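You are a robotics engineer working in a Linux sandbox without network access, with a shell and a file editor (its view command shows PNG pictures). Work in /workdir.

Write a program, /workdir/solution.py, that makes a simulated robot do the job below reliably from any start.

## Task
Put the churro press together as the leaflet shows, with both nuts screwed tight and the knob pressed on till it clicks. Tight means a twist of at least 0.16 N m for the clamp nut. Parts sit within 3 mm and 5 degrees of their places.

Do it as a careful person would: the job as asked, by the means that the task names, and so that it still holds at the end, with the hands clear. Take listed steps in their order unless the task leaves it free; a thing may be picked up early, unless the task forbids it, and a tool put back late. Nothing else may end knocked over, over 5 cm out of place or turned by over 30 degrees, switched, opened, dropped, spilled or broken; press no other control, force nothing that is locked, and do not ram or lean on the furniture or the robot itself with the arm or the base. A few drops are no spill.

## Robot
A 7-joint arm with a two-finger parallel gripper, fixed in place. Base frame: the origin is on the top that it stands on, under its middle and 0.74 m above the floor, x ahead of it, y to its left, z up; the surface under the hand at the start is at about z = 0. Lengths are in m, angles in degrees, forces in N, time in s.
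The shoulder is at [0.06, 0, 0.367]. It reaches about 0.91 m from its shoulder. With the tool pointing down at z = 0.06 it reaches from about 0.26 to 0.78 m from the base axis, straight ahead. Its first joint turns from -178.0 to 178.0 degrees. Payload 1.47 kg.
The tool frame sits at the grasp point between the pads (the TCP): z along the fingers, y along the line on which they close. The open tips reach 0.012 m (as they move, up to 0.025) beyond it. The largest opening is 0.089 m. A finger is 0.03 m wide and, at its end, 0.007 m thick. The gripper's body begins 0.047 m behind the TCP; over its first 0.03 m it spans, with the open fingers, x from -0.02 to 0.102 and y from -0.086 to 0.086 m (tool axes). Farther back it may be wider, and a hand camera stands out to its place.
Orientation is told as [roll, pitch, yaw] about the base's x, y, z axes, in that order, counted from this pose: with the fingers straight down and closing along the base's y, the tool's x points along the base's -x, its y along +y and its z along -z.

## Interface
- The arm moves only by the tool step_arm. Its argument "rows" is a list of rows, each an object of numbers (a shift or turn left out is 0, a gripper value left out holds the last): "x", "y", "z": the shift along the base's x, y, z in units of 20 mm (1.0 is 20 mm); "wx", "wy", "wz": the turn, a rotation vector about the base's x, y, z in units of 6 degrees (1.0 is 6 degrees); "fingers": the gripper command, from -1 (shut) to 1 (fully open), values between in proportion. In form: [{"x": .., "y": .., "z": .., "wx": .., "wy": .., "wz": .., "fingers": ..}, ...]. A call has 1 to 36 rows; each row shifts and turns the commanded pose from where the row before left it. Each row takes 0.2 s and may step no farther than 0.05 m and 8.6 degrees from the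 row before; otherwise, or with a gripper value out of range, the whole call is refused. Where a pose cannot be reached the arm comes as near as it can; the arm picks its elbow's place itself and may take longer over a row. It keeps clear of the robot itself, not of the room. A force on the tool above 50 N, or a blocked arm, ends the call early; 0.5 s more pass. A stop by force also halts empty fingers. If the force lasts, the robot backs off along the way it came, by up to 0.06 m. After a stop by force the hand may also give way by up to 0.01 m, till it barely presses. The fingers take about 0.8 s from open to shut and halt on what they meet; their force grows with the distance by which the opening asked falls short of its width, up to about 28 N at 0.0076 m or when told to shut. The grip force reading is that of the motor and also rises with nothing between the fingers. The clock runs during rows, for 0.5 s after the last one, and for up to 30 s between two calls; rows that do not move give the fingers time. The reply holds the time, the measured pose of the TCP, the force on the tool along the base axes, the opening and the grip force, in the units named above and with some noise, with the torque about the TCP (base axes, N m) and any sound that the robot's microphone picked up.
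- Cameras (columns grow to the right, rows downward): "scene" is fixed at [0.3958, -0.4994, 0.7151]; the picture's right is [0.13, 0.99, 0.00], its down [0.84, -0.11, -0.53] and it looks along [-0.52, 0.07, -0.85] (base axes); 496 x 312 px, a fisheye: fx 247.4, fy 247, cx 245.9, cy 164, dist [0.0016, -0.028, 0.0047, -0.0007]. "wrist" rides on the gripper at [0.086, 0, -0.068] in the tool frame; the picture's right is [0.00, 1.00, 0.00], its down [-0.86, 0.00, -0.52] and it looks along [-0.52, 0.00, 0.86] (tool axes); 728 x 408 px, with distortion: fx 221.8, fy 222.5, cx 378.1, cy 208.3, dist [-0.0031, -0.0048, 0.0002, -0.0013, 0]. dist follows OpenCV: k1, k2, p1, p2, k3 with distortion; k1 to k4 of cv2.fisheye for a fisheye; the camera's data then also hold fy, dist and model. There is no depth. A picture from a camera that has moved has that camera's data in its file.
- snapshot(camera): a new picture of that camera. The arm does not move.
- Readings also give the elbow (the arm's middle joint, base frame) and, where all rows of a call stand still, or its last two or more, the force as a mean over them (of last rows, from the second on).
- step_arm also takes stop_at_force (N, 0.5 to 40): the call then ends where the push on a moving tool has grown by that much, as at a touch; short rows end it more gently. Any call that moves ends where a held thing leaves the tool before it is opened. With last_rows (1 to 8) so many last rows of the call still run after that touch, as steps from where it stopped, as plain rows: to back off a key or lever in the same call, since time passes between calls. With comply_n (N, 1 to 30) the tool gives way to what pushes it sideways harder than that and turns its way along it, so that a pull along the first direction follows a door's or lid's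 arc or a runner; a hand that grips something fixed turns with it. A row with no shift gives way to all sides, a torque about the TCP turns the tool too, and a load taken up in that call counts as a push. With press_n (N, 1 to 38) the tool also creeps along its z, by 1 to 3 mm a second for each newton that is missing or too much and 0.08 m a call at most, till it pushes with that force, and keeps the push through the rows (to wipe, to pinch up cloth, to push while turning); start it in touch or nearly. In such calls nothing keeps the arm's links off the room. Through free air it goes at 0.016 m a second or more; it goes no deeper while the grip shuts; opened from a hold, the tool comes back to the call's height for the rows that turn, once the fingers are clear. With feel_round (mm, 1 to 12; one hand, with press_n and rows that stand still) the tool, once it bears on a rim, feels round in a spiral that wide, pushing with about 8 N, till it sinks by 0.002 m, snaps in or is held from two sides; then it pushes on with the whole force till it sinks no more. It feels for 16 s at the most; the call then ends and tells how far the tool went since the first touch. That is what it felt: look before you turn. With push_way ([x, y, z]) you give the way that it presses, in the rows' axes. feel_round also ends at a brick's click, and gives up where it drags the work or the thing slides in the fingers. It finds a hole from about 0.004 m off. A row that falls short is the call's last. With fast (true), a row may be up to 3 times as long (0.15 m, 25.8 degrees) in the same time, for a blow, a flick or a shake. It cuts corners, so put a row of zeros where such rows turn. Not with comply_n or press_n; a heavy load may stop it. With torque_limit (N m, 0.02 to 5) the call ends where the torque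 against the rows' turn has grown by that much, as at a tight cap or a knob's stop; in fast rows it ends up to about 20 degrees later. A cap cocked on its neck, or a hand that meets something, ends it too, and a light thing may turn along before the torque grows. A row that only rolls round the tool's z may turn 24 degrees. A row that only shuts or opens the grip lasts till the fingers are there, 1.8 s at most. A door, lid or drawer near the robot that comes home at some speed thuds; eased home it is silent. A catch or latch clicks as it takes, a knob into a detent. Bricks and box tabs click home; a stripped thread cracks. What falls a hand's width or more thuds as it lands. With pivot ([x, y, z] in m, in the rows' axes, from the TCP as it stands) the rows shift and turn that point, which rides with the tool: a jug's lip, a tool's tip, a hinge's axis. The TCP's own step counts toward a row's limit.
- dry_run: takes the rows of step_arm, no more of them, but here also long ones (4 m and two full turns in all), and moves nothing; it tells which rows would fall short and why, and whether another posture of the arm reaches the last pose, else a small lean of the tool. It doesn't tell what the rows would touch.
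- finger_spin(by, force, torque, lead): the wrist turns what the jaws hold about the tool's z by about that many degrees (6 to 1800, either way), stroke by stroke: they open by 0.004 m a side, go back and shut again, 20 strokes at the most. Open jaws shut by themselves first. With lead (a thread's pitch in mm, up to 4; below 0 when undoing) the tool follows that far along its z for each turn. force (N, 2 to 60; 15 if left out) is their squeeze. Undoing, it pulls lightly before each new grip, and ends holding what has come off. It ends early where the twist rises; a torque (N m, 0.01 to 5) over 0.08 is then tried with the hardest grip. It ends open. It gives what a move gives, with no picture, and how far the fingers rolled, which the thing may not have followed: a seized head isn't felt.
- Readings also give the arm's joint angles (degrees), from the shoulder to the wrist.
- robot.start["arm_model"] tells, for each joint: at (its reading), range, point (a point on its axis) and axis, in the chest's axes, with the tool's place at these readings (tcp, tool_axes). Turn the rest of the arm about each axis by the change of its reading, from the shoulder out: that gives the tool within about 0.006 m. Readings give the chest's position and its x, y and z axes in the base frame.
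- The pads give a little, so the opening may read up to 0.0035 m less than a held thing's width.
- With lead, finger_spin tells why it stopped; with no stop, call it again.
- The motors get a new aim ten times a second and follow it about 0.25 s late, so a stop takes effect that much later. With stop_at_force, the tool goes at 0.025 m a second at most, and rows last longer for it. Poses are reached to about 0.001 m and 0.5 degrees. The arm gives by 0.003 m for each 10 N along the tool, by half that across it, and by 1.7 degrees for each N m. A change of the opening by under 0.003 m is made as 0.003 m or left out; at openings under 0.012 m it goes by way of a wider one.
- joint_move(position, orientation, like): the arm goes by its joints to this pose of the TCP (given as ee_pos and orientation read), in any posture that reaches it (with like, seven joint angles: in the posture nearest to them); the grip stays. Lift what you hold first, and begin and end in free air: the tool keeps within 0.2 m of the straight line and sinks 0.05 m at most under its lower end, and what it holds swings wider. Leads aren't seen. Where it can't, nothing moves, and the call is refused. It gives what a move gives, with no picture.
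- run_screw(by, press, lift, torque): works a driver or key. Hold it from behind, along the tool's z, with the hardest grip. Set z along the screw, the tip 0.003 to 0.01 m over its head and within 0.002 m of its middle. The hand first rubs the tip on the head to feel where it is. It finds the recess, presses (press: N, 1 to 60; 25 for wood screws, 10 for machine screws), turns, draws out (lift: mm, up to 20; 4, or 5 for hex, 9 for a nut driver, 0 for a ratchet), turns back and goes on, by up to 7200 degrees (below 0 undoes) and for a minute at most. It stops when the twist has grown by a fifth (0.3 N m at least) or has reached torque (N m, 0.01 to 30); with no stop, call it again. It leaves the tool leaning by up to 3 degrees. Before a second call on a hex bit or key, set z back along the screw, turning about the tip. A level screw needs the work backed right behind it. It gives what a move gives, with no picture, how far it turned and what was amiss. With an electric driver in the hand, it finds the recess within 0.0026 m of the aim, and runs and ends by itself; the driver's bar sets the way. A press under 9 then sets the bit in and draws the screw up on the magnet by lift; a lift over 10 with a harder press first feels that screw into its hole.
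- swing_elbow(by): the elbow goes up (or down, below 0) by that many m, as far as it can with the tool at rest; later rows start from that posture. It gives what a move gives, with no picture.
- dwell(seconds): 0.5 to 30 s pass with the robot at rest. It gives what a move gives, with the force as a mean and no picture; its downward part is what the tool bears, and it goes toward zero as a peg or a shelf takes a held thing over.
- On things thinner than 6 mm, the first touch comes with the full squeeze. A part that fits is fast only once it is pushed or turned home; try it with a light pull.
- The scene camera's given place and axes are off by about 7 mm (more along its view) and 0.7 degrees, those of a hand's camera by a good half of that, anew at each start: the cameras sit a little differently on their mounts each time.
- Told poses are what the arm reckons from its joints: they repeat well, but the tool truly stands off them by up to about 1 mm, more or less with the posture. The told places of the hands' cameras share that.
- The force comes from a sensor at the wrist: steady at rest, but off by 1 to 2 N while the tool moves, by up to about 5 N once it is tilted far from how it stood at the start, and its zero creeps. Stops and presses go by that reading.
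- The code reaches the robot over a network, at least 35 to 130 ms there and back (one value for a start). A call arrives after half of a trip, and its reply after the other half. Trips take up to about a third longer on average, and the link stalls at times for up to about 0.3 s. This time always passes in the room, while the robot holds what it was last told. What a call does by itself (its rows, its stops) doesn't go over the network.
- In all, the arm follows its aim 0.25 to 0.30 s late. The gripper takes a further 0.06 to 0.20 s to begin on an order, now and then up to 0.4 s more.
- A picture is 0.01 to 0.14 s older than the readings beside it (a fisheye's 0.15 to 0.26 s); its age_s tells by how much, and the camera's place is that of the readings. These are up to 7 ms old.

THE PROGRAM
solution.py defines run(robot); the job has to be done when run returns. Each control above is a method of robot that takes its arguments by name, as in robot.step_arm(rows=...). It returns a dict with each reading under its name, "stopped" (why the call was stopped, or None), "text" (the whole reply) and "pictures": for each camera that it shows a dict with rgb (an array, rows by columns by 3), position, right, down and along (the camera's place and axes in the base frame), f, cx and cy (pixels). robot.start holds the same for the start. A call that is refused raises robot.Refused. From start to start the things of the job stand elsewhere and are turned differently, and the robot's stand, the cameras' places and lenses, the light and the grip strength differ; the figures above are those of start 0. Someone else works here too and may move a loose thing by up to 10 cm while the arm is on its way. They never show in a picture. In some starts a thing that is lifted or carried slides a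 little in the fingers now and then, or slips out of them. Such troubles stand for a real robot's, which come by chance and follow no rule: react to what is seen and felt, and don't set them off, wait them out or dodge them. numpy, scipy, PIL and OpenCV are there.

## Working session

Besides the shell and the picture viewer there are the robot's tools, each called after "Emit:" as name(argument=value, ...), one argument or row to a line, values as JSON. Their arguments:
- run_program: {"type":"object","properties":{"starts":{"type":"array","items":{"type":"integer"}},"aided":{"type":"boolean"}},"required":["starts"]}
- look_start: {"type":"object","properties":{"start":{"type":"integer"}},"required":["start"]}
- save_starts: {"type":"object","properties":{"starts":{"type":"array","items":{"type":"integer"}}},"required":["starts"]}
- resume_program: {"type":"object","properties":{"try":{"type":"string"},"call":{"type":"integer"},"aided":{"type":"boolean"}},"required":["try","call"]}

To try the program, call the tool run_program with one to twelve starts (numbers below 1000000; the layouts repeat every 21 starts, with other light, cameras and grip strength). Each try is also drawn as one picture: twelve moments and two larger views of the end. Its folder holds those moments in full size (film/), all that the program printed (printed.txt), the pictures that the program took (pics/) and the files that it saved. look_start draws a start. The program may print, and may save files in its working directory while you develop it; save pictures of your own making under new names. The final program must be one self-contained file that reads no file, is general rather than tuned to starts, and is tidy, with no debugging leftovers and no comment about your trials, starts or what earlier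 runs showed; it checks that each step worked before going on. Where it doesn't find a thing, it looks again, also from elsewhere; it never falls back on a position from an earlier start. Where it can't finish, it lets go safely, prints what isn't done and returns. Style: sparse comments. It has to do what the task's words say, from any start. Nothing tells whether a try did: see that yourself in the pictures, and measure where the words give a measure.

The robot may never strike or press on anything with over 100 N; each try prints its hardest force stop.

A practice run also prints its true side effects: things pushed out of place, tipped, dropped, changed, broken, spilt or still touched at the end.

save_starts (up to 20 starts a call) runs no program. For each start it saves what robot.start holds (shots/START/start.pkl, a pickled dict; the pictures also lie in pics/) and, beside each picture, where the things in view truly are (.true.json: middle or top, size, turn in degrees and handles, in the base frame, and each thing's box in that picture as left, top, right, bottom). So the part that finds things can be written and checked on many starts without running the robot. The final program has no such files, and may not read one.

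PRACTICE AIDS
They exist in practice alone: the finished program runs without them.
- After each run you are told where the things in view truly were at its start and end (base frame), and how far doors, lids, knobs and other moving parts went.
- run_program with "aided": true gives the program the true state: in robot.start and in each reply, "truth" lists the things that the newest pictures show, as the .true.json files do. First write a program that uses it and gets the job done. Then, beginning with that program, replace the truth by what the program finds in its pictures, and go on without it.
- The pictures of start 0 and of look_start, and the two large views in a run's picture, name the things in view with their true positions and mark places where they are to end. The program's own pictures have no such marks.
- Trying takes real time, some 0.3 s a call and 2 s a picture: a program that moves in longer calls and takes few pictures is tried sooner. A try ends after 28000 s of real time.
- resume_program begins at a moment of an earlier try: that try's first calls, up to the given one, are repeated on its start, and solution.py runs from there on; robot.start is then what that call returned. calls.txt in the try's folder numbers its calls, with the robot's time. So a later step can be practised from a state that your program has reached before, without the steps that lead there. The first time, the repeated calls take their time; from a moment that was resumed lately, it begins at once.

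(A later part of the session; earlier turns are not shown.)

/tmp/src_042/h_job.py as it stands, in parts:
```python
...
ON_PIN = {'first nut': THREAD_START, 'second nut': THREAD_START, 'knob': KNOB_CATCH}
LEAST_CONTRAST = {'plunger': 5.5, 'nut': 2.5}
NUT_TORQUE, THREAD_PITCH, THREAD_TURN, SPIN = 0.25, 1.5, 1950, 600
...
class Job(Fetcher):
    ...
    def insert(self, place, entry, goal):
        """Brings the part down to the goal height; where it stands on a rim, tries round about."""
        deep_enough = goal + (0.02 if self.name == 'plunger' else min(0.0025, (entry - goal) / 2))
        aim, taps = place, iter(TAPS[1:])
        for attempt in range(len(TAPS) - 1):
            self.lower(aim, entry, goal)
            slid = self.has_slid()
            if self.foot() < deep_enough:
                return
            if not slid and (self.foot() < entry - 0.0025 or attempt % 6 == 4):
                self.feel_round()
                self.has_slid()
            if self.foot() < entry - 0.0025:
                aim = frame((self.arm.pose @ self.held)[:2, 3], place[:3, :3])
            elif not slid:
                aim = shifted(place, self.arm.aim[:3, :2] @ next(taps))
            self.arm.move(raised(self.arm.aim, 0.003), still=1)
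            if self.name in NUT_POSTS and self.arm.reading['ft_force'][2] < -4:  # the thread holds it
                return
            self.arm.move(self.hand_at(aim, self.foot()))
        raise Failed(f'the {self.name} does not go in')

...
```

```bash
cd /workdir && cat src/g_hand.py
```

```text
# ---------------------------------------------------------------- fetching parts

SURVEY = [(-80, 0.33, 0), (-62, 0.38, 33), (-22, 0.38, 33), (0, 0.33, 0), (22, 0.38, 33), (62, 0.38, 33), (80, 0.33, 0)]
HIGH = 0.42
EVERYTHING = ['stand'] + LOOSE[:-2] + ['rest'] + LOOSE[-2:]
SEAT_SPREAD = [0.003, 0.003, 0.004, 0.007, 0.007, 0.007]


class Lost(Failed):
    """A part is nowhere to be seen."""


class Fetcher:
    """Finds parts, takes them and keeps track of how they sit in the fingers."""

    def __init__(self, robot):
        self.arm, self.table = Arm(robot), Table()
        self.camera = Camera(inverse(self.arm.pose) @ told_pose(robot.start['pictures']['wrist']))
        self.name = self.grip = self.held = self.held_view = None

    @property
    def stand(self):
        return self.table.things['stand']

    def look(self):
        return View(self.arm.robot.snapshot(camera='wrist')['pictures']['wrist'], self.arm.opening, self.camera)

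    def cross(self, poses):
        for batch in stages(poses):
            if not self.arm.follow(batch, still=batch[-1] is poses[-1]):
                if self.arm.bumped:
                    raise Failed('the arm met something on its way')
                self.arm.straighten()
                reached = np.argmin([np.linalg.norm(pose - self.arm.aim) for pose in batch])
                if not self.arm.follow(batch[reached:], still=1):
                    raise Failed('the arm did not get where it should')
            self.arm.straighten()

    def way_to(self, pose, lowest=0.0):
        """The poses across to above the pose, with a load as low as may be, and those down to it; or None."""
        arm, obstacles = self.arm, self.table.obstacles()
        load = placed(self.held, shape(self.name).spheres) if arm.holding else None
        legs = way(arm.aim, pose, arm.opening, obstacles, load, lowest)
        if legs is None:
            return None
        up, across, down = legs
        low = arm.holding and across and not lowest and kept_low(arm.aim, across, arm.opening, obstacles, load)
        return low if low and arm.can_follow(low, arm.opening) else up + across, down

    def descend(self, poses):
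        if not self.arm.follow(poses, still=1, stop_at_force=6):
            raise Failed('the arm met something on its way down')

    def go(self, pose, lowest=0.0):
        legs = self.way_to(pose, lowest)
        if legs is None:
            raise Failed('the arm has no clear way')
        self.cross(legs[0])
        self.descend(legs[1])

    def rise(self):
        """Takes the empty hand up above the work, points it down, opens it and brings the elbow up."""
        arm = self.arm
        arm.aim = arm.pose
        arm.lift(np.clip(HIGH - arm.aim[2, 3], 0, 0.05), 0.012)
        azimuth, radius, height, _, _, roll = to_polar(arm.aim)
        top = within_reach([azimuth, max(radius, 0.33), max(height, HIGH), 0, 0, roll])
        if not arm.follow(sum(route(arm.aim, top, HIGH), [])) and not arm.bumped:
            arm.repose(top)
        arm.grip(FULL_OPEN)
        arm.straighten()

    def survey(self, turn=0):
        views = []
        for azimuth, radius, lean in SURVEY[::1 if to_polar(self.arm.aim)[0] < 0 else -1]:
            pose = from_polar(np.radians(azimuth + turn), radius, HIGH, np.radians(lean), 0, np.radians(3 * turn))
            self.cross(sum(route(self.arm.aim, pose, HIGH, 0.38), []))
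            views.append(self.look())
        return views

    def get_bearings(self):
        arm = self.arm
        arm.grip(FULL_OPEN)
        arm.lift(max(0.0, HIGH - arm.aim[2, 3]), 0.04)
        arm.repose(from_polar(to_polar(arm.aim)[0], 0.35, HIGH))
        views = self.survey()
        self.camera.balance(views)
        self.table.find_room(views)
        if self.table.find(views, ['stand']):
            views += self.survey(turn=14)
            if self.table.find(views, ['stand']):
                raise Failed('the stand is not to be seen')
        self.table.find(views, EVERYTHING)
        views += self.views_of_stand()
        self.measure_stand(views, SEAT_SPREAD)
        self.table.find(views, EVERYTHING[1:])

    def views_of_stand(self):
        hands = [self.stand @ flat(0, 0, turn, 0.31) @ frame([0], DOWN) for turn in np.radians([50, 130, 230, 310])]
        hands = [hand for hand in hands if room(hand, self.arm.opening, self.table.obstacles()) > 0]
        views = []
        for hand in sorted(hands, key=lambda hand: to_polar(hand)[5]):
            self.go(hand)
            views.append(self.look())
        return views

    def measure_stand(self, views, seat_spread=None):
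        if not views:
            return
        edges = shape('stand').edges
        pose, _ = fit(views, edges[edges[:, 2] == BASE_TOP], self.stand, [0.01, 0.01, 0, 0, 0, 0.05],
                      reaches=(9, 6, 4), seat_spread=seat_spread)
        pose, _ = fit(views, edges, pose, [0.01, 0.01, 0.002, 0, 0, 0.05], reaches=(5, 3, 2, 1.5), seat_spread=seat_spread)
        self.table.things['stand'] = flat(*pose[:2, 3], heading(pose))

    def follow_stand(self):
        before, fitted = self.stand, self.table.fitted
        self.rise()
        self.arm.brushed = False
        self.measure_stand(self.views_of_stand())
        for name in fitted:
            fitted[name] = self.stand @ inverse(before) @ fitted[name]

    def search(self, name):
        self.rise()
        for turn in (14, -14, 0):
            views = self.survey(turn)
            self.table.refresh(views)
            if self.table.find_again(views, name):
                return True
        return False

    def approach(self, hand, opening):
        """The poses up, across and down to just short of the hand pose; None if the arm cannot get there."""
        legs = way(self.arm.aim, backed(hand), opening, self.table.obstacles(), lowest=0.27)
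        return legs if legs and self.arm.can_follow(sum(legs, []) + [hand], opening) else None

    def choose_grasp(self, name, missed):
        """The best grasp that the arm can reach; after a second miss, one unlike those that have missed."""
        pose = self.table.things[name]
        askew = upright(pose) and self.table.on_stand(name, pose)
        choices = [] if askew else grasps(name, pose, self.table.obstacles(but=name))
        choices.sort(key=lambda grasp: sum(np.linalg.norm(grasp.hand - hand) < 0.5 for hand in missed[1:]))
        for grasp in choices[:16]:
            if legs := self.approach(grasp.hand, grasp.grip.width + grasp.grip.spare):
                return grasp, legs
        return None

    def drag(self, name):
        """Pulls a part that cannot be taken where it lies into the open, with the shut fingertips pressed on it."""
        arm, table, pose = self.arm, self.table, self.table.things[name]
        shift = way_into_open(name, pose, table)
        for hand in pressings(name, pose, shift, table.obstacles(but=name))[:16]:
            if legs := self.approach(hand, 0):
                break
        else:
            raise Failed(f'there is no room to take the {name}')
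        self.cross(legs[0] + legs[1])
        arm.grip(0)
        table.doubt(name)
        self.descend(legs[2] + [backed(hand, 0.035)])
        if not arm.move(backed(hand, -0.02), 0.003, stop_at_force=3):
            arm.move(shifted(arm.aim, shift), 0.005, press_n=5, push_way=[0, 0, -1])
            table.things[name] = shifted(pose, shift - UP * apply(pose, shape(name).points)[:, 2].min())
        else:
            del table.things[name]
        arm.move(backed(arm.aim), 0.015)
        self.rise()

    def hover_over(self, name, missed):
        """Brings the open fingers over the part; gives the grasp, or None if it does not lie as expected."""
        arm, table = self.arm, self.table
        if name not in table.things and not self.search(name):
            raise Lost(f'the {name} is not to be seen')
        if arm.drift > 12:
            self.rise()
        planned_at, choice = table.things[name], self.choose_grasp(name, missed)
        if choice is None:
            return self.drag(name)
        grasp, (up, across, down) = choice
        opening = grasp.grip.width + grasp.grip.spare
        self.cross(up + across)
        views = [self.look()]
        table.refresh(views)
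        if gap(table.things[name], planned_at) > 0.015 or room(backed(grasp.hand), opening, table.obstacles()) < -0.01:
            return None
        arm.grip(opening)
        self.descend(down)
        views.append(self.look())
        pose = table.locate(views, name)
        if pose is not None:
            table.things[name] = pose
            hand = pose @ inverse(planned_at) @ grasp.hand
            alike = (abs(tilt_of(pose) - tilt_of(planned_at)) < 0.1 and abs(pose - planned_at)[2, 3] < ON_STAND / 2
                     and abs(wrap(yaw_of(pose) - yaw_of(planned_at))) < 0.5)
            if alike and room(hand, opening, table.obstacles(but=name)) > -0.008:
                return grasp._replace(hand=hand)
        arm.follow(down[::-1] + (up + across)[-1:])
        if pose is None:
            missed.append(grasp.hand)
            table.doubt(name)
            arm.grip(FULL_OPEN)
            table.find_again([views[-1], self.look()], name, planned_at[:2, 3], 0.25)
        return None

    def close_on(self, name, grasp):
        arm, grip = self.arm, grasp.grip
        arm.move(backed(grasp.hand, 0.045))
        arm.aim = arm.pose
        there = arm.move(grasp.hand, 0.004, still=1, stop_at_force=4)
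        if there or not grasp.direct and (arm.aim - grasp.hand)[2, 3] < 0.003 and arm.lift(0.0007):
            arm.grip(grip.width - (0.004 if name == 'ring' else 0.012))
            view = self.look()
            pose = self.table.gripped(view, name, grasp) if arm.grips(grip.width) else None
            if pose is not None:
                self.name, self.grip, self.held, self.held_view = name, grip, inverse(view.hand) @ pose, view
                del self.table.things[name]
                arm.holding = True
                self.lift_clear()
                return True
            if arm.opening < grip.width:
                self.table.doubt(name)
            arm.grip(grip.width + grip.spare)
        arm.move(backed(grasp.hand))
        return False

    def lift_clear(self):
        arm, load = self.arm, placed(self.held, shape(self.name).spheres)
        low = raised(arm.aim, 0.022)
        shift = way_out(low, arm.opening, load, self.table)
        poses = [low, shifted(low, shift), raised(shifted(low, shift), 0.023)]
        arm.follow([pose for a, b in zip([arm.aim] + poses, poses) for pose in between(a, b, 0.012)])

    def check_held(self):
        """Measures anew how the part sits in the fingers; True if it has slid."""
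        view, edges = self.look(), shape(self.name).edges
        before = self.held_view.hand @ self.held
        if unmoved(self.held_view, view, edges, before):
            return False
        bias = inverse(fit_held(self.held_view, edges, before, STRAIGHT)[0]) @ before
        expected = view.hand @ self.held @ inverse(bias)
        pose, share = slid_to(view, edges, expected)
        held = inverse(view.hand) @ pose @ bias
        slid = share > 0.3 and abs(apply(held, edges[:, :3]) - apply(self.held, edges[:, :3])).max() > 0.001
        if slid:
            self.held, self.held_view = held, view
        return slid

    def let_go(self):
        self.arm.holding = False
        self.arm.grip(self.grip.width + self.grip.spare)

    def spot_for_held(self, lowest):
        arm, opening = self.arm, self.grip.width + self.grip.spare
        for _, setting in settings(self.name, arm.aim @ self.held, arm.aim, self.grip.width)[:9:2]:
            for hand in islice(resting_places(self.name, self.held, setting, arm.aim, opening, self.table), 8):
                legs = self.way_to(raised(hand, 0.025), lowest)
                if legs and arm.can_follow(sum(legs, []) + [hand], arm.opening):
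                    return hand, legs
        raise Failed(f'there is no room to put the {self.name} down')

    def set_down(self, lowest=0.0):
        """Puts the held part down at a free spot, as nearly upright as the hand can bring it."""
        arm, part = self.arm, shape(self.name)
        hand, (across, down) = self.spot_for_held(lowest)
        self.cross(across)
        if arm.follow(down, stop_at_force=4) and arm.move(raised(hand, 0.006), 0.003, stop_at_force=2):
            arm.move(raised(hand, -0.003), 0.0007, stop_at_force=1.5)
        pose = arm.pose @ self.held
        tilt = min(part.tilts, key=lambda tilt: abs(tilt - tilt_of(pose)))
        yaw = yaw_of(pose) if upright(pose) else np.arctan2(pose[1, 2], pose[0, 2])
        self.table.things[self.name] = part.resting(part.middle(pose), yaw, tilt)
        self.let_go()
        arm.rest()
        arm.move(backed(arm.aim), 0.015)

    def take(self, name):
        missed = []
        for _ in range(12):
            if self.arm.brushed:
                self.follow_stand()
            grasp = self.hover_over(name, missed)
            if grasp is None:
                continue
            if not self.close_on(name, grasp):
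                missed.append(grasp.hand)
            elif grasp.direct and not self.arm.brushed:
                return
            else:
                self.set_down()
        raise Failed(f'the {name} could not be taken')
```

```bash
cd /workdir && ./L 042_start222 '#713 picture' 110 260 | grep -v '^  fit' | cut -c1-230
```

```text
   #713 picture v140
< check_held False <-0.8 0.8 35.3 h-179.8 t179.8>
> press_on
   #714 step_ 10 16 t 1498.3 [0.4497, 0.0885, 0.2848] [-0.2, 0.2, -166.8] F [-3.7, 0.7, 16.2] M [-0.09, -0.02, -0.01] op 0.0473 27.5 
   #715 step_ 10 24 t 1500.8 [0.45, 0.0885, 0.2846] [-0.2, 0.3, -166.8] F [-6.9, -0.1, 23.6] M [-0.1, 0.11, 0.0] op 0.0473 27.8 
   #716 step_ 10 34 t 1503.4 [0.4533, 0.0893, 0.2702] [0.0, 0.9, -166.6] F [-3.2, 1.8, 26.6] M [-0.2, 0.04, 0.01] op 0.0465 26.1 
   #717 step_ 10 t 1506.2 [0.4464, 0.087, 0.2705] [0.1, -0.9, -166.7] F [8.5, 3.8, -2.6] M [-0.14, -0.24, -0.02] op 0.0465 25.4 
! press_on Failed the knob does not click
! put_in Failed the knob does not click
> mend knob
   #718 dwell 1 t 1507.7 [0.4462, 0.0872, 0.2706] [0.1, -1.0, -166.7] F [7.6, 4.4, -1.9] M [-0.16, -0.19, -0.02] op 0.0465 25.9 
> put_away
   #719 step_ 8 6 t 1508.7 [0.4462, 0.0873, 0.2706] [0.2, -1.0, -166.7] F [2.1, 1.4, -1.6] M [-0.13, -0.1, -0.01] op 0.0465 25.5 ["stop 2: FORCE"]
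   #720 step_ 1 t 1509.9 [0.4462, 0.0873, 0.2706] [0.2, -1.0, -166.7] F [-0.5, 0.5, -0.4] M [-0.07, -0.08, -0.01] op 0.0598 0.1 
< put_away None
> regrip knob
   #721 step_ 1 t 1510.7 [0.4462, 0.0873, 0.2706] [0.2, -1.0, -166.7] F [-0.4, 0.2, -0.9] M [-0.02, -0.05, -0.01] op 0.0598 0.0 
   #722 step_ 5 t 1512.2 [0.4446, 0.0918, 0.2893] [0.1, -0.1, -166.7] F [-0.4, 0.3, -0.8] M [-0.03, -0.06, -0.01] op 0.0598 0.1 
   #723 step_ 2 4 t 1513.2 [0.4449, 0.0916, 0.2865] [0.1, -0.2, -166.7] F [-0.8, 0.0, -0.6] M [0.0, -0.12, -0.01] op 0.0598 0.1 
   #724 step_ 1 t 1514.4 [0.445, 0.0916, 0.2865] [0.1, -0.2, -166.7] F [-0.5, 0.3, -0.4] M [-0.04, -0.1, -0.01] op 0.0473 28.0 
< regrip True
> press_on
   #725 step_ 10 16 t 1517.0 [0.4478, 0.0912, 0.2864] [0.4, 0.5, -166.8] F [-2.4, -0.7, 16.0] M [-0.24, -0.05, -0.02] op 0.0473 27.6 ['heard: snap']
< press_on None
   #726 step_ 1 t 1517.7 [0.4475, 0.0909, 0.2866] [0.4, 0.7, -166.8] F [-2.1, -0.7, 15.7] M [-0.26, -0.05, -0.02] op 0.0473 27.9 
   #727 step_ 1 t 1519.2 [0.447, 0.0908, 0.2868] [0.5, 0.5, -166.8] F [-0.3, 0.0, -0.7] M [0.0, -0.05, -0.01] op 0.0598 0.0 
   #728 step_ 3 t 1520.3 [0.445, 0.0916, 0.2969] [0.1, 0.0, -166.8] F [-0.3, 0.0, -0.8] M [0.0, -0.04, -0.01] op 0.0598 0.0 
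   #729 step_ 1 t 1521.1 [0.4449, 0.0915, 0.2966] [0.1, 0.0, -166.8] F [-0.1, 0.2, -0.6] M [-0.03, -0.02, -0.01] op 0.0598 0.1 
   #730 step_ 3 t 1522.3 [0.4446, 0.0917, 0.3451] [0.1, 0.0, -166.8] F [-0.5, 0.3, -0.6] M [-0.04, -0.07, -0.01] op 0.0598 0.1 
   #731 picture v141
> verify knob v141
< verify True
< mend True
< fit_part None
> leave
   #732 step_ 5 t 1523.9 [0.4448, 0.091, 0.3958] [0.1, 0.0, -166.8] F [-0.5, 0.5, -0.3] M [-0.08, -0.09, -0.01] op 0.0598 0.0 
   #733 step_ 3 t 1525.1 [0.4449, 0.0914, 0.4205] [0.1, 0.0, -166.8] F [-0.4, 0.4, -0.7] M [-0.05, -0.06, -0.01] op 0.0598 0.1 
   #734 step_ 1 t 1526.3 [0.4448, 0.0912, 0.4202] [-0.1, -0.1, -166.8] F [-0.3, 0.3, -0.7] M [-0.05, -0.05, -0.01] op 0.0889 0.1 
< leave None
```

```bash
cd /workdir && ./L 040_start208 '#631 step' 90 300 | grep -v '^  fit' | cut -c1-260
```

```text
   #631 step_ 2 3 3 t 1307.6 [0.3395, -0.3468, 0.2905] [-0.6, 6.9, 130.9] F [-1.1, 1.3, 1.8] M [-0.15, -0.19, 0.01] op 0.0468 26.3 ['the tool went since the first touch: [-0.002, 0.0006, -0.0092]', 'stop 2: it sank and bears again, or is held from two sides']
< feel_round None
> check_held
   #632 picture v120
< check_held False <-5.1 0.2 41.8 h107.5 t172.0>
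   #633 step_ 2 t 1308.6 [0.3391, -0.3465, 0.2934] [-0.6, 6.9, 130.9] F [-1.1, 0.9, 0.4] M [-0.16, -0.18, 0.01] op 0.0468 27.4 
   #634 step_ 1 t 1309.4 [0.3391, -0.3461, 0.2935] [-0.2, 8.3, 130.9] F [-1.2, 1.2, 0.7] M [-0.15, -0.17, 0.02] op 0.0468 26.9 
> lower <339.6 -346.6 0.0 h23.8 t0.0> 0.26 0.25
   #635 step_ 6 2.5 t 1311.4 [0.3394, -0.346, 0.2905] [-0.2, 8.2, 130.9] F [-1.3, 1.3, 1.7] M [-0.13, -0.2, 0.02] op 0.0468 27.3 ["stop 6: FORCE"]
< lower None <339.9 -346.7 248.4 h23.6 t0.3>
> check_held
   #636 picture v121
< check_held False <-5.1 0.2 41.8 h107.5 t172.0>
> press_on
   #637 step_ 10 16 t 1314.0 [0.3414, -0.3481, 0.2874] [-0.3, 8.6, 130.9] F [-4.4, 4.9, 14.4] M [-0.02, -0.18, 0.01] op 0.0468 27.0 
   #638 step_ 10 24 t 1316.6 [0.3419, -0.3484, 0.2867] [-0.5, 8.8, 130.9] F [-5.1, 8.5, 21.2] M [0.08, -0.28, 0.02] op 0.0468 26.8 
   #639 step_ 10 34 t 1319.2 [0.3446, -0.3513, 0.2784] [-0.4, 9.3, 131.0] F [-5.9, 8.8, 28.5] M [0.06, -0.28, 0.0] op 0.0468 26.6 
   #640 step_ 8 t 1321.3 [0.3406, -0.3468, 0.2785] [0.0, 8.4, 131.1] F [3.2, -2.1, 7.1] M [-0.14, -0.46, 0.02] op 0.0468 26.2 
! press_on Failed the knob does not click
! put_in Failed the knob does not click
> mend knob
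   #641 dwell 1 t 1322.9 [0.3403, -0.3469, 0.2785] [0.1, 8.3, 131.1] F [2.8, -2.1, 7.2] M [-0.18, -0.42, 0.01] op 0.0468 26.1 
> put_away
   #642 step_ 8 6 t 1323.9 [0.3402, -0.3468, 0.2788] [0.1, 8.2, 131.1] F [-0.8, 0.5, 1.4] M [-0.18, -0.23, 0.02] op 0.0468 26.4 ["stop 2: FORCE"]
   #643 step_ 1 t 1325.1 [0.3402, -0.3467, 0.2787] [0.1, 8.2, 131.1] F [-1.2, 1.0, 1.0] M [-0.18, -0.2, 0.01] op 0.0605 0.0 
< put_away None
> regrip knob
   #644 step_ 1 t 1325.8 [0.3402, -0.3468, 0.2787] [0.1, 8.2, 131.1] F [-1.1, 0.9, 1.0] M [-0.17, -0.18, 0.02] op 0.0605 0.1 
   #645 step_ 3 t 1327.0 [0.3402, -0.3484, 0.2893] [-0.1, 0.0, 131.2] F [-1.2, 0.7, 1.2] M [-0.14, -0.22, 0.0] op 0.0605 0.1 
   #646 step_ 2 4 t 1328.0 [0.3408, -0.3489, 0.2858] [-0.1, 0.0, 131.1] F [-1.4, 0.6, 1.4] M [-0.14, -0.23, 0.01] op 0.0605 0.0 
   #647 step_ 1 t 1329.1 [0.3408, -0.3489, 0.2859] [-0.1, 0.0, 131.1] F [-1.5, 0.5, 1.7] M [-0.13, -0.23, 0.01] op 0.0472 28.2 
< regrip True
> press_on
   #648 step_ 10 16 t 1331.7 [0.3413, -0.3499, 0.2858] [-0.2, 0.3, 131.1] F [-5.5, 5.0, 16.8] M [0.01, -0.19, 0.0] op 0.0472 28.1 ['heard: snap']
< press_on None
   #649 step_ 1 t 1332.5 [0.3411, -0.35, 0.286] [-0.2, 0.3, 131.0] F [-5.1, 5.8, 15.5] M [-0.02, -0.27, -0.01] op 0.0472 27.8 
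   #650 step_ 1 t 1334.0 [0.341, -0.3498, 0.2861] [-0.2, 0.2, 131.0] F [-1.4, 0.8, 1.4] M [-0.16, -0.22, 0.02] op 0.0601 0.0 
   #651 step_ 3 t 1335.2 [0.3405, -0.3496, 0.2976] [-0.1, 0.1, 131.0] F [-1.9, 1.0, 1.3] M [-0.18, -0.27, 0.01] op 0.0601 0.0 
   #652 step_ 1 t 1336.0 [0.341, -0.3492, 0.2974] [0.1, 0.0, 131.1] F [-1.4, 0.7, 1.4] M [-0.15, -0.23, 0.01] op 0.0601 0.1 
   #653 step_ 3 t 1337.1 [0.3407, -0.349, 0.3463] [0.1, 0.1, 131.1] F [-1.2, 0.7, 1.3] M [-0.15, -0.22, 0.01] op 0.0601 0.0 
   #654 picture v122
> verify knob v122
< verify True
< mend True
< fit_part None
> leave
   #655 step_ 5 t 1338.8 [0.3404, -0.349, 0.396] [0.1, 0.1, 131.1] F [-1.2, 0.8, 1.3] M [-0.16, -0.21, 0.01] op 0.0601 0.1 
   #656 step_ 3 t 1339.9 [0.3406, -0.3495, 0.4193] [0.1, 0.0, 131.1] F [-1.3, 0.8, 1.4] M [-0.16, -0.23, 0.01] op 0.0601 0.2 
   #657 step_ 1 t 1341.1 [0.3406, -0.3495, 0.4193] [0.1, 0.0, 131.1] F [-1.4, 0.7, 1.4] M [-0.16, -0.23, 0.01] op 0.0889 0.1 
< leave None
```

```bash
cd /workdir && python3 - <<'E'
p='src/h_job.py'
s=open(p).read()
old="""        deep_enough = goal + (0.02 if self.name == 'plunger' else min(0.0025, (entry - goal) / 2))
"""
new="""        deep_enough = goal + SLACK.get(self.name, min(0.0025, (entry - goal) / 2))
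"""
assert old in s
s=s.replace(old,new)
old="""LEAST_CONTRAST = {"""
new="""SLACK = {'plunger': 0.02, 'knob': 0.005}  # how far short of its goal a part counts as in
LEAST_CONTRAST = {"""
s=s.replace(old,new,1)
open(p,'w').write(s)
E
cat src/d_vision.py
```

```text
# ---------------------------------------------------------------- seeing

HUES = {'wood': (0.28, -0.32), 'grey': (0.0, 0.0), 'teal': (-0.26, 0.02), 'blue': (-0.2, 0.42), 'olive': (0.04, -0.4),
        'green': (-0.35, -0.42), 'red': (0.7, -0.14), 'yellow': (0.2, -0.92)}  # log(R/G), log(B/G)
CELL = 0.002


class Camera:
    """The wrist camera: its told seat on the hand, the error of that, and its colour cast."""

    def __init__(self, seat):
        self.seat = seat
        self.error = np.eye(4)
        self.cast = np.zeros(2)

    def balance(self, views):
        """Finds the cast under which both the table's wood and the room's grey show."""
        hues = np.vstack([view.hues[view.steep & (view.open_view > 0)][::41] for view in views])

        def like(colour, cast, reach=0.07):
            return hues[np.linalg.norm(hues - HUES[colour] - cast, axis=1) < reach] - HUES[colour]

        self.cast = max(product(np.arange(-0.4, 0.41, 0.04), repeat=2),
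                        key=lambda cast: len(like('wood', cast)) * len(like('grey', cast)))
        for reach in (0.15, 0.12):
            self.cast = np.median(like('wood', self.cast, reach), axis=0)


def told_pose(picture):
    axes = Rotation.from_matrix(np.array([picture[k] for k in ('right', 'down', 'along')]).T)
    return frame(picture['position'], axes.as_matrix())


class View:
    def __init__(self, picture, opening, camera):
        self.camera, self.told = camera, told_pose(picture)
        self.hand = self.told @ inverse(camera.seat)
        self.lens = np.array([[picture['f'], 0, picture['cx']], [0, picture['fy'], picture['cy']], [0, 0, 1]])
        self.size = picture['rgb'].shape[1::-1]
        maps = cv2.initUndistortRectifyMap(self.lens, np.array(picture['dist'], float), None, self.lens,
                                           self.size, cv2.CV_32FC1)
        self.rgb = cv2.remap(np.asarray(picture['rgb'], np.uint8), *maps, cv2.INTER_CUBIC,
                             borderMode=cv2.BORDER_REPLICATE)
        self.open_view = np.zeros(self.size[::-1], np.uint8)
        self.open_view[3:-32, 3:-3] = 1
        fingers = finger_spheres(round(opening, 3))
        for side in (-1, 1):
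            for section in range(6):
                spheres = fingers[fingers[:, 1] * side > 0][4 * section:4 * section + 8]
                self.hide(apply(self.hand, box_points(spheres)))

    @property
    def pose(self):
        return self.told @ self.camera.error

    def project(self, points, pose=None):
        pose = self.pose if pose is None else pose
        local = (points - pose[:3, 3]) @ pose[:3, :3] @ self.lens.T
        return local[..., :2] / np.maximum(local[..., 2:], 0.01)

    def hide(self, points, mask=None):
        """Marks the hull of these points as not to be looked at."""
        hull = cv2.convexHull(self.project(points).clip(-9000, 9000).astype(np.int32))
        cv2.fillConvexPoly(self.open_view if mask is None else mask, hull, 0)

    def shows(self, pixels):
        x, y = np.moveaxis(pixels.round().clip(0, np.array(self.size) - 1).astype(int), -1, 0)
        return self.open_view[y, x] > 0

    @cached_property
    def steep(self):
        """Where the picture looks down steeply enough to tell places on the table."""
        pixels = np.dstack(np.meshgrid(np.arange(self.size[0]), np.arange(self.size[1]), [1]))
        rays = pixels @ (self.told[:3, :3] @ inverse(self.lens)).T
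        return rays[..., 2] < -np.clip(self.told[2, 3] / 0.9, 0.25, 0.53) * np.linalg.norm(rays, axis=2)

    @cached_property
    def lab(self):
        return cv2.cvtColor(self.rgb.astype(np.float32) / 255, cv2.COLOR_RGB2Lab)

    @cached_property
    def log_rgb(self):
        return np.log(cv2.GaussianBlur(self.rgb.astype(np.float32), (0, 0), 0.7) + 8)

    @property
    def hues(self):
        return self.log_rgb[..., ::2] - self.log_rgb[..., 1:2]

    @cached_property
    def colours(self):
        """For each colour a map of where it shows."""
        rgb = self.log_rgb
        red, blue = np.moveaxis(self.hues - np.float32(self.camera.cast), 2, 0)
        nearest = np.argmin([(red - r) ** 2 + (blue - b) ** 2 for r, b in HUES.values()], axis=0)
        maps = {name: nearest == i for i, name in enumerate(HUES)}
        wood = (maps['wood'] & (self.open_view > 0)).astype(np.float32)
        light = rgb[..., 1]
        around = cv2.blur(light * wood, (81, 81)) + 0.01 * (light * wood).sum() / (wood.sum() + 1)
        light = light - around / (cv2.blur(wood, (81, 81)) + 0.01)
        maps['dark'], maps['pale'] = maps['grey'] & (light < 0.1), maps['grey'] & (light > 0.1)
        maps['yellow'] |= (self.rgb[..., 1] > 235) & (blue < -0.06)
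        maps['bright line'] = (cv2.morphologyEx(rgb[..., 2], cv2.MORPH_TOPHAT, np.ones((9, 9))) / 0.5).clip(0, 1)
        return {name: (255 * m).astype(np.uint8) for name, m in maps.items()}


def box_points(spheres):
    corners = np.array([[x, y, z] for x in (-1, 1) for y in (-1, 1) for z in (-1, 1)])
    return (spheres[:, None, :3] + corners * spheres[:, None, 3:]).reshape(-1, 3)


class Map:
    """A square of the table seen from straight above, put together from views."""

    def __init__(self, views, middle, reach, blind=()):
        self.views, self.count = views, int(2 * reach / CELL)
        self.corner = np.array(middle[:2]) - reach
        self.grid = self.corner + CELL * np.dstack(np.meshgrid(*[np.arange(self.count)] * 2))
        self.masks = [view.open_view * view.steep for view in views]
        for view, mask in zip(views, self.masks):
            for points in blind:
                if (((points - view.pose[:3, 3]) @ view.pose[:3, 2]) > 0.02).all():
                    view.hide(points, mask)

    def layer(self, colour, level, only=None):
        """How much of the colour lies at that height, and by how many views each cell is seen."""
        sums = np.zeros((self.count, self.count, 2), np.float32)
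        plane = np.array([[CELL, 0, self.corner[0]], [0, CELL, self.corner[1]], [0, 0, level], [0, 0, 1]])
        for view, mask in zip(self.views, self.masks):
            if only in (None, view):
                sums += cv2.warpPerspective(np.dstack([view.colours[colour] * mask, 255 * mask]),
                                            view.lens @ (inverse(view.pose) @ plane)[:3], (self.count, self.count),
                                            flags=cv2.INTER_LINEAR | cv2.WARP_INVERSE_MAP)
        return sums[..., 0] / np.maximum(sums[..., 1], 1), sums[..., 1] / 255

    def covers(self, name, pose):
        """The share of the part's outline that would be in view."""
        part = shape(name)
        cells = (apply(pose, part.edges[:, :3])[None, :, :2] - self.corner) / CELL
        return (sample(self.layer(part.colour, part.level)[1], cells) > 0.5).mean()

    def find(self, name, allowed, lift=0.0):
        """The best match of the part's colour and shape: its score, up to 1, and its pose."""
        part = shape(name)
        colour, seen = self.layer(part.colour, part.level + lift)
        seen = seen.clip(0, 1)
        span = int((np.hypot(*part.half) + 0.014) / CELL)
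        offsets = CELL * np.dstack(np.meshgrid(*[np.arange(-span, span + 1)] * 2))
        free, best = allowed(self.grid), (0.0, flat(*self.corner))
        for yaw in np.radians(np.arange(0, 180, 4) if shape(name).long else [0]):
            depth = outside(offsets, column(flat(0, 0, yaw), part.half, 0, part.corner))
            if part.hole:
                depth = np.maximum(depth, part.hole - np.hypot(offsets[..., 0], offsets[..., 1]))
            inner, outer = np.float32(depth < 0), np.float32((depth > 0.003) & (depth < 0.014))
            inner, outer = inner / inner.sum(), outer / outer.sum()
            score = free * correlate((colour - 0.5) * seen, inner - outer)
            cell = np.unravel_index(score.argmax(), score.shape)
            if score[cell] > best[0]:
                best = (float(score[cell]), flat(*self.grid[cell], yaw, lift))
        return best

    def study(self, name, allowed, lift=0.0):
        """The way of lying whose outline best matches the part's colour in each view: its score and pose."""
        part, middle, level = shape(name), self.corner + CELL * self.count / 2, 0.015 + lift
        layers = [(view.pose[:3, 3], *self.layer(part.flank, level, view)) for view in self.views]
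        layers = [(eye, colour * seen, seen) for eye, colour, seen in layers if seen.mean() > 0.3]
        free, best = allowed(self.grid), (0.0, flat(*middle))
        for tilt in part.tilts:
            for yaw in np.radians(np.arange(0, 360, 5) if 0 < tilt < 3 else [0]):
                common, either = np.zeros((2, self.count, self.count))
                for eye, colour, seen in layers:
                    inner = shadow(part, raised(part.resting(middle, yaw, tilt), lift), eye, level)
                    rim = cv2.dilate(inner, np.ones((11, 11))) - inner
                    common += correlate(colour, inner)
                    either += correlate(0.8 * seen + 0.2, inner) + correlate(colour, rim)
                score = free * common / (either + 1)
                cell = np.unravel_index(score.argmax(), score.shape)
                if score[cell] > best[0]:
                    best = (float(score[cell]), raised(part.resting(self.grid[cell], yaw, tilt), lift))
        return best


def correlate(image, kernel):
    return cv2.filter2D(image, -1, kernel, borderType=cv2.BORDER_CONSTANT)


def shadow(part, pose, eye, level):
    """The map cells round the part's middle that it covers at that height, seen from the eye."""
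    hulls = [apply(pose, hull) - eye for hull in part.hulls]
    hulls = [(eye + hull * (level - eye[2]) / hull[:, 2:] - part.middle(pose))[:, :2] / CELL for hull in hulls]
    span = int(min(abs(np.vstack(hulls)).max(), 60)) + 6
    fine = np.zeros((8 * span + 4, 8 * span + 4), np.float32)
    for hull in hulls:
        cv2.fillConvexPoly(fine, cv2.convexHull(np.int32(4 * (hull + span) + 2)), 1.0)
    return cv2.resize(fine, None, fx=0.25, fy=0.25, interpolation=cv2.INTER_AREA)


def outside(points, obstacle):
    """Signed level distance of points from an obstacle."""
    x, y, yaw, half_x, half_y, corner = obstacle[:6]
    local = abs((points - [x, y]) @ about_z(yaw)[:2, :2]) - [half_x, half_y]
    return np.linalg.norm(local.clip(0), axis=-1) + local.max(axis=-1).clip(None, 0) - corner


def twist(values):
    return frame(values[:3], rotation(values[3:6]))


def trace(view, edges, pose):
    """The model's visible edge points, their pixels and their normals in the picture."""
    points, normals = apply(pose, edges[:, :3]), edges[:, 3:6] @ pose[:3, :3].T
    pixels = view.project(points)
    along = view.project(points + 1e-4 * np.cross(pose[:3, 2], normals)) - pixels
    across = along[:, ::-1] * [1, -1] / (np.linalg.norm(along, axis=1, keepdims=True) + 1e-12)
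    facing = ((view.pose[:3, 3] - points) * normals).sum(axis=1)
    keep = (facing * edges[:, 6] >= 0) & view.shows(pixels)
    return edges[keep, :3], pixels[keep], across[keep]


def sample(image, pixels):
    pixels = pixels.astype(np.float32)
    return cv2.remap(image, pixels[..., 0], pixels[..., 1], cv2.INTER_CUBIC, borderMode=cv2.BORDER_REPLICATE)


def nearest_edges(view, pixels, across, reach):
    """How far along each normal the picture has an edge, and how strong that is."""
    steps = np.arange(-reach - 2, reach + 2.01, 0.25)
    lines = pixels[:, None] + across[:, None] * steps[:, None]
    along = (across[:, ::-1] * [1, -1])[:, None]
    profile = np.mean([sample(view.lab, lines + side * along) for side in (-0.8, 0, 0.8)], axis=0)
    slope = 4 * np.linalg.norm(gaussian_filter1d(profile, 2, axis=1, order=1), axis=2)
    before, middle, after = slope[:, :-2], slope[:, 1:-1], slope[:, 2:]
    peaks = (middle >= before) & (middle > after) & (abs(steps[1:-1]) <= reach)
    best = np.arange(len(pixels)), (peaks * middle * np.exp(-(steps[1:-1] / reach) ** 2)).argmax(axis=1)
    fine = 0.125 * (before - after)[best] / np.minimum((before - 2 * middle + after)[best], -1e-9)
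    darkness = (18 / (profile[..., 0].mean(axis=1).clip(0) + 1)).clip(1, 2.5)
    return steps[1:-1][best[1]] + fine * peaks[best], (middle * peaks)[best] * darkness


def contrast(view, edges, pose):
    """How strongly most of these edges show."""
    _, pixels, across = trace(view, edges, pose)
    return np.median(nearest_edges(view, pixels, across, 1.5)[1]) if len(pixels) else 0.0


def colour_share(view, colour, points):
    pixels = view.project(points)
    shown = view.shows(pixels)
    return (sample(view.colours[colour], pixels[None])[0] / 255 * shown).sum() / max(shown.sum(), 1)


def unmoved(before, after, edges, pose):
    """Whether the edges of a held part lie in the later view where they lay in the earlier."""
    _, pixels, across = trace(before, edges, pose)
    (first, strength), (second, _) = (nearest_edges(view, pixels, across, 2) for view in (before, after))
    same = abs(first - second) < 0.6
    sets = [(strength > 3) & (abs(across[:, axis]) > 0.7) for axis in (0, 1)]
    return all(same[chosen].mean() > 0.6 for chosen in sets if chosen.any())


def best_placed(view, edges, poses):
    """Of these poses, which lie near one another, the one that puts the model on the strongest edges."""
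    middle = poses[len(poses) // 2]
    points, _, across = trace(view, edges, middle)
    if len(points) < 8:
        return middle
    pixels = view.project(np.array([apply(pose, points) for pose in poses]))
    step = sample(view.lab, pixels + 0.7 * across) - sample(view.lab, pixels - 0.7 * across)
    return poses[np.sqrt(np.linalg.norm(step, axis=-1)).mean(axis=1).argmax()]


def around(pose, reach):
    line = np.linspace(-reach, reach, 2 * int(reach / 0.0008) + 1)
    return [shifted(pose, [x, y]) for x in line for y in line]


def fit(views, edges, pose, spread, basis=None, reaches=(3, 2, 1.5), seat_spread=None):
    """Lays the model's edges on those in the views, moving it within the spread of each axis of the basis.

    With seat_spread the camera's seat is corrected too. Returns the pose and the share of edges that match.
    """
    camera = views[0].camera
    basis = pose if basis is None else basis
    local, seat = inverse(basis) @ pose, camera.error
    spread = np.r_[spread, np.zeros(6) if seat_spread is None else seat_spread]
    free = np.flatnonzero(spread)

    def unpack(x):
        values = np.zeros(12)
        values[free] = x * spread[free]
        return basis @ twist(values[:6]) @ local, seat @ twist(values[6:])

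    def misses(x):
        model, error = unpack(x)
        return np.concatenate([((view.project(apply(model, points), view.told @ error) - found) * across).sum(axis=1)
                               for view, points, found, across in matches])

    x = np.zeros(len(free))
    for reach in reaches:
        matches, tried = [], 0
        for view in views:
            points, pixels, across = trace(view, edges, pose)
            if len(points):
                offset, strength = nearest_edges(view, pixels, across, reach)
                good = strength > 1.5
                matches.append((view, points[good], (pixels + across * offset[:, None])[good], across[good]))
                tried += len(points)
        if tried < 12:
            return pose, 0.0
        slopes = np.array([misses(x + step) - misses(x) for step in 0.01 * np.eye(len(x))]).T / 0.01
        for scale in (reach, reach / 2, reach / 4, reach / 4):
            miss = misses(x)
            weighted = slopes.T / (1 + (miss / scale) ** 2)
            x = x - np.linalg.solve(weighted @ slopes + np.eye(len(x)), weighted @ miss + x)
        pose, camera.error = unpack(x)
    return pose, (abs(misses(x)) < 0.7).sum() / tried


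STRAIGHT, ASKEW = [0.0004, 0.0003, 0.003, 0.003, 0.005, 0.005], [0.003, 0.0005, 0.003, 0.005, 0.08, 0.01]


def fit_held(view, edges, pose, spread):
    return fit([view], edges, pose, spread, view.hand @ frame([0, 0, 0.015]))


def slid_to(view, edges, pose):
    """Where a held part has slid: straight down between the pads, unless another way fits clearly better."""
    pads = view.hand @ frame([0, 0, 0.015])

    def best(xs, zs, tilts, spread):
        poses = [pads @ frame([x, 0, z], rotation([0, tilt, 0])) @ inverse(pads) @ pose
                 for x, z, tilt in product(xs, zs, np.radians(tilts))]
        return fit_held(view, edges, best_placed(view, edges, poses), spread)

    straight = best([0], np.arange(-0.004, 0.012, 0.0005), [0], STRAIGHT)
    askew = best(np.linspace(-0.008, 0.008, 17), np.linspace(-0.006, 0.01, 17), np.linspace(-12, 12, 9), ASKEW)
    return askew if askew[1] > straight[1] + 0.15 else straight
```

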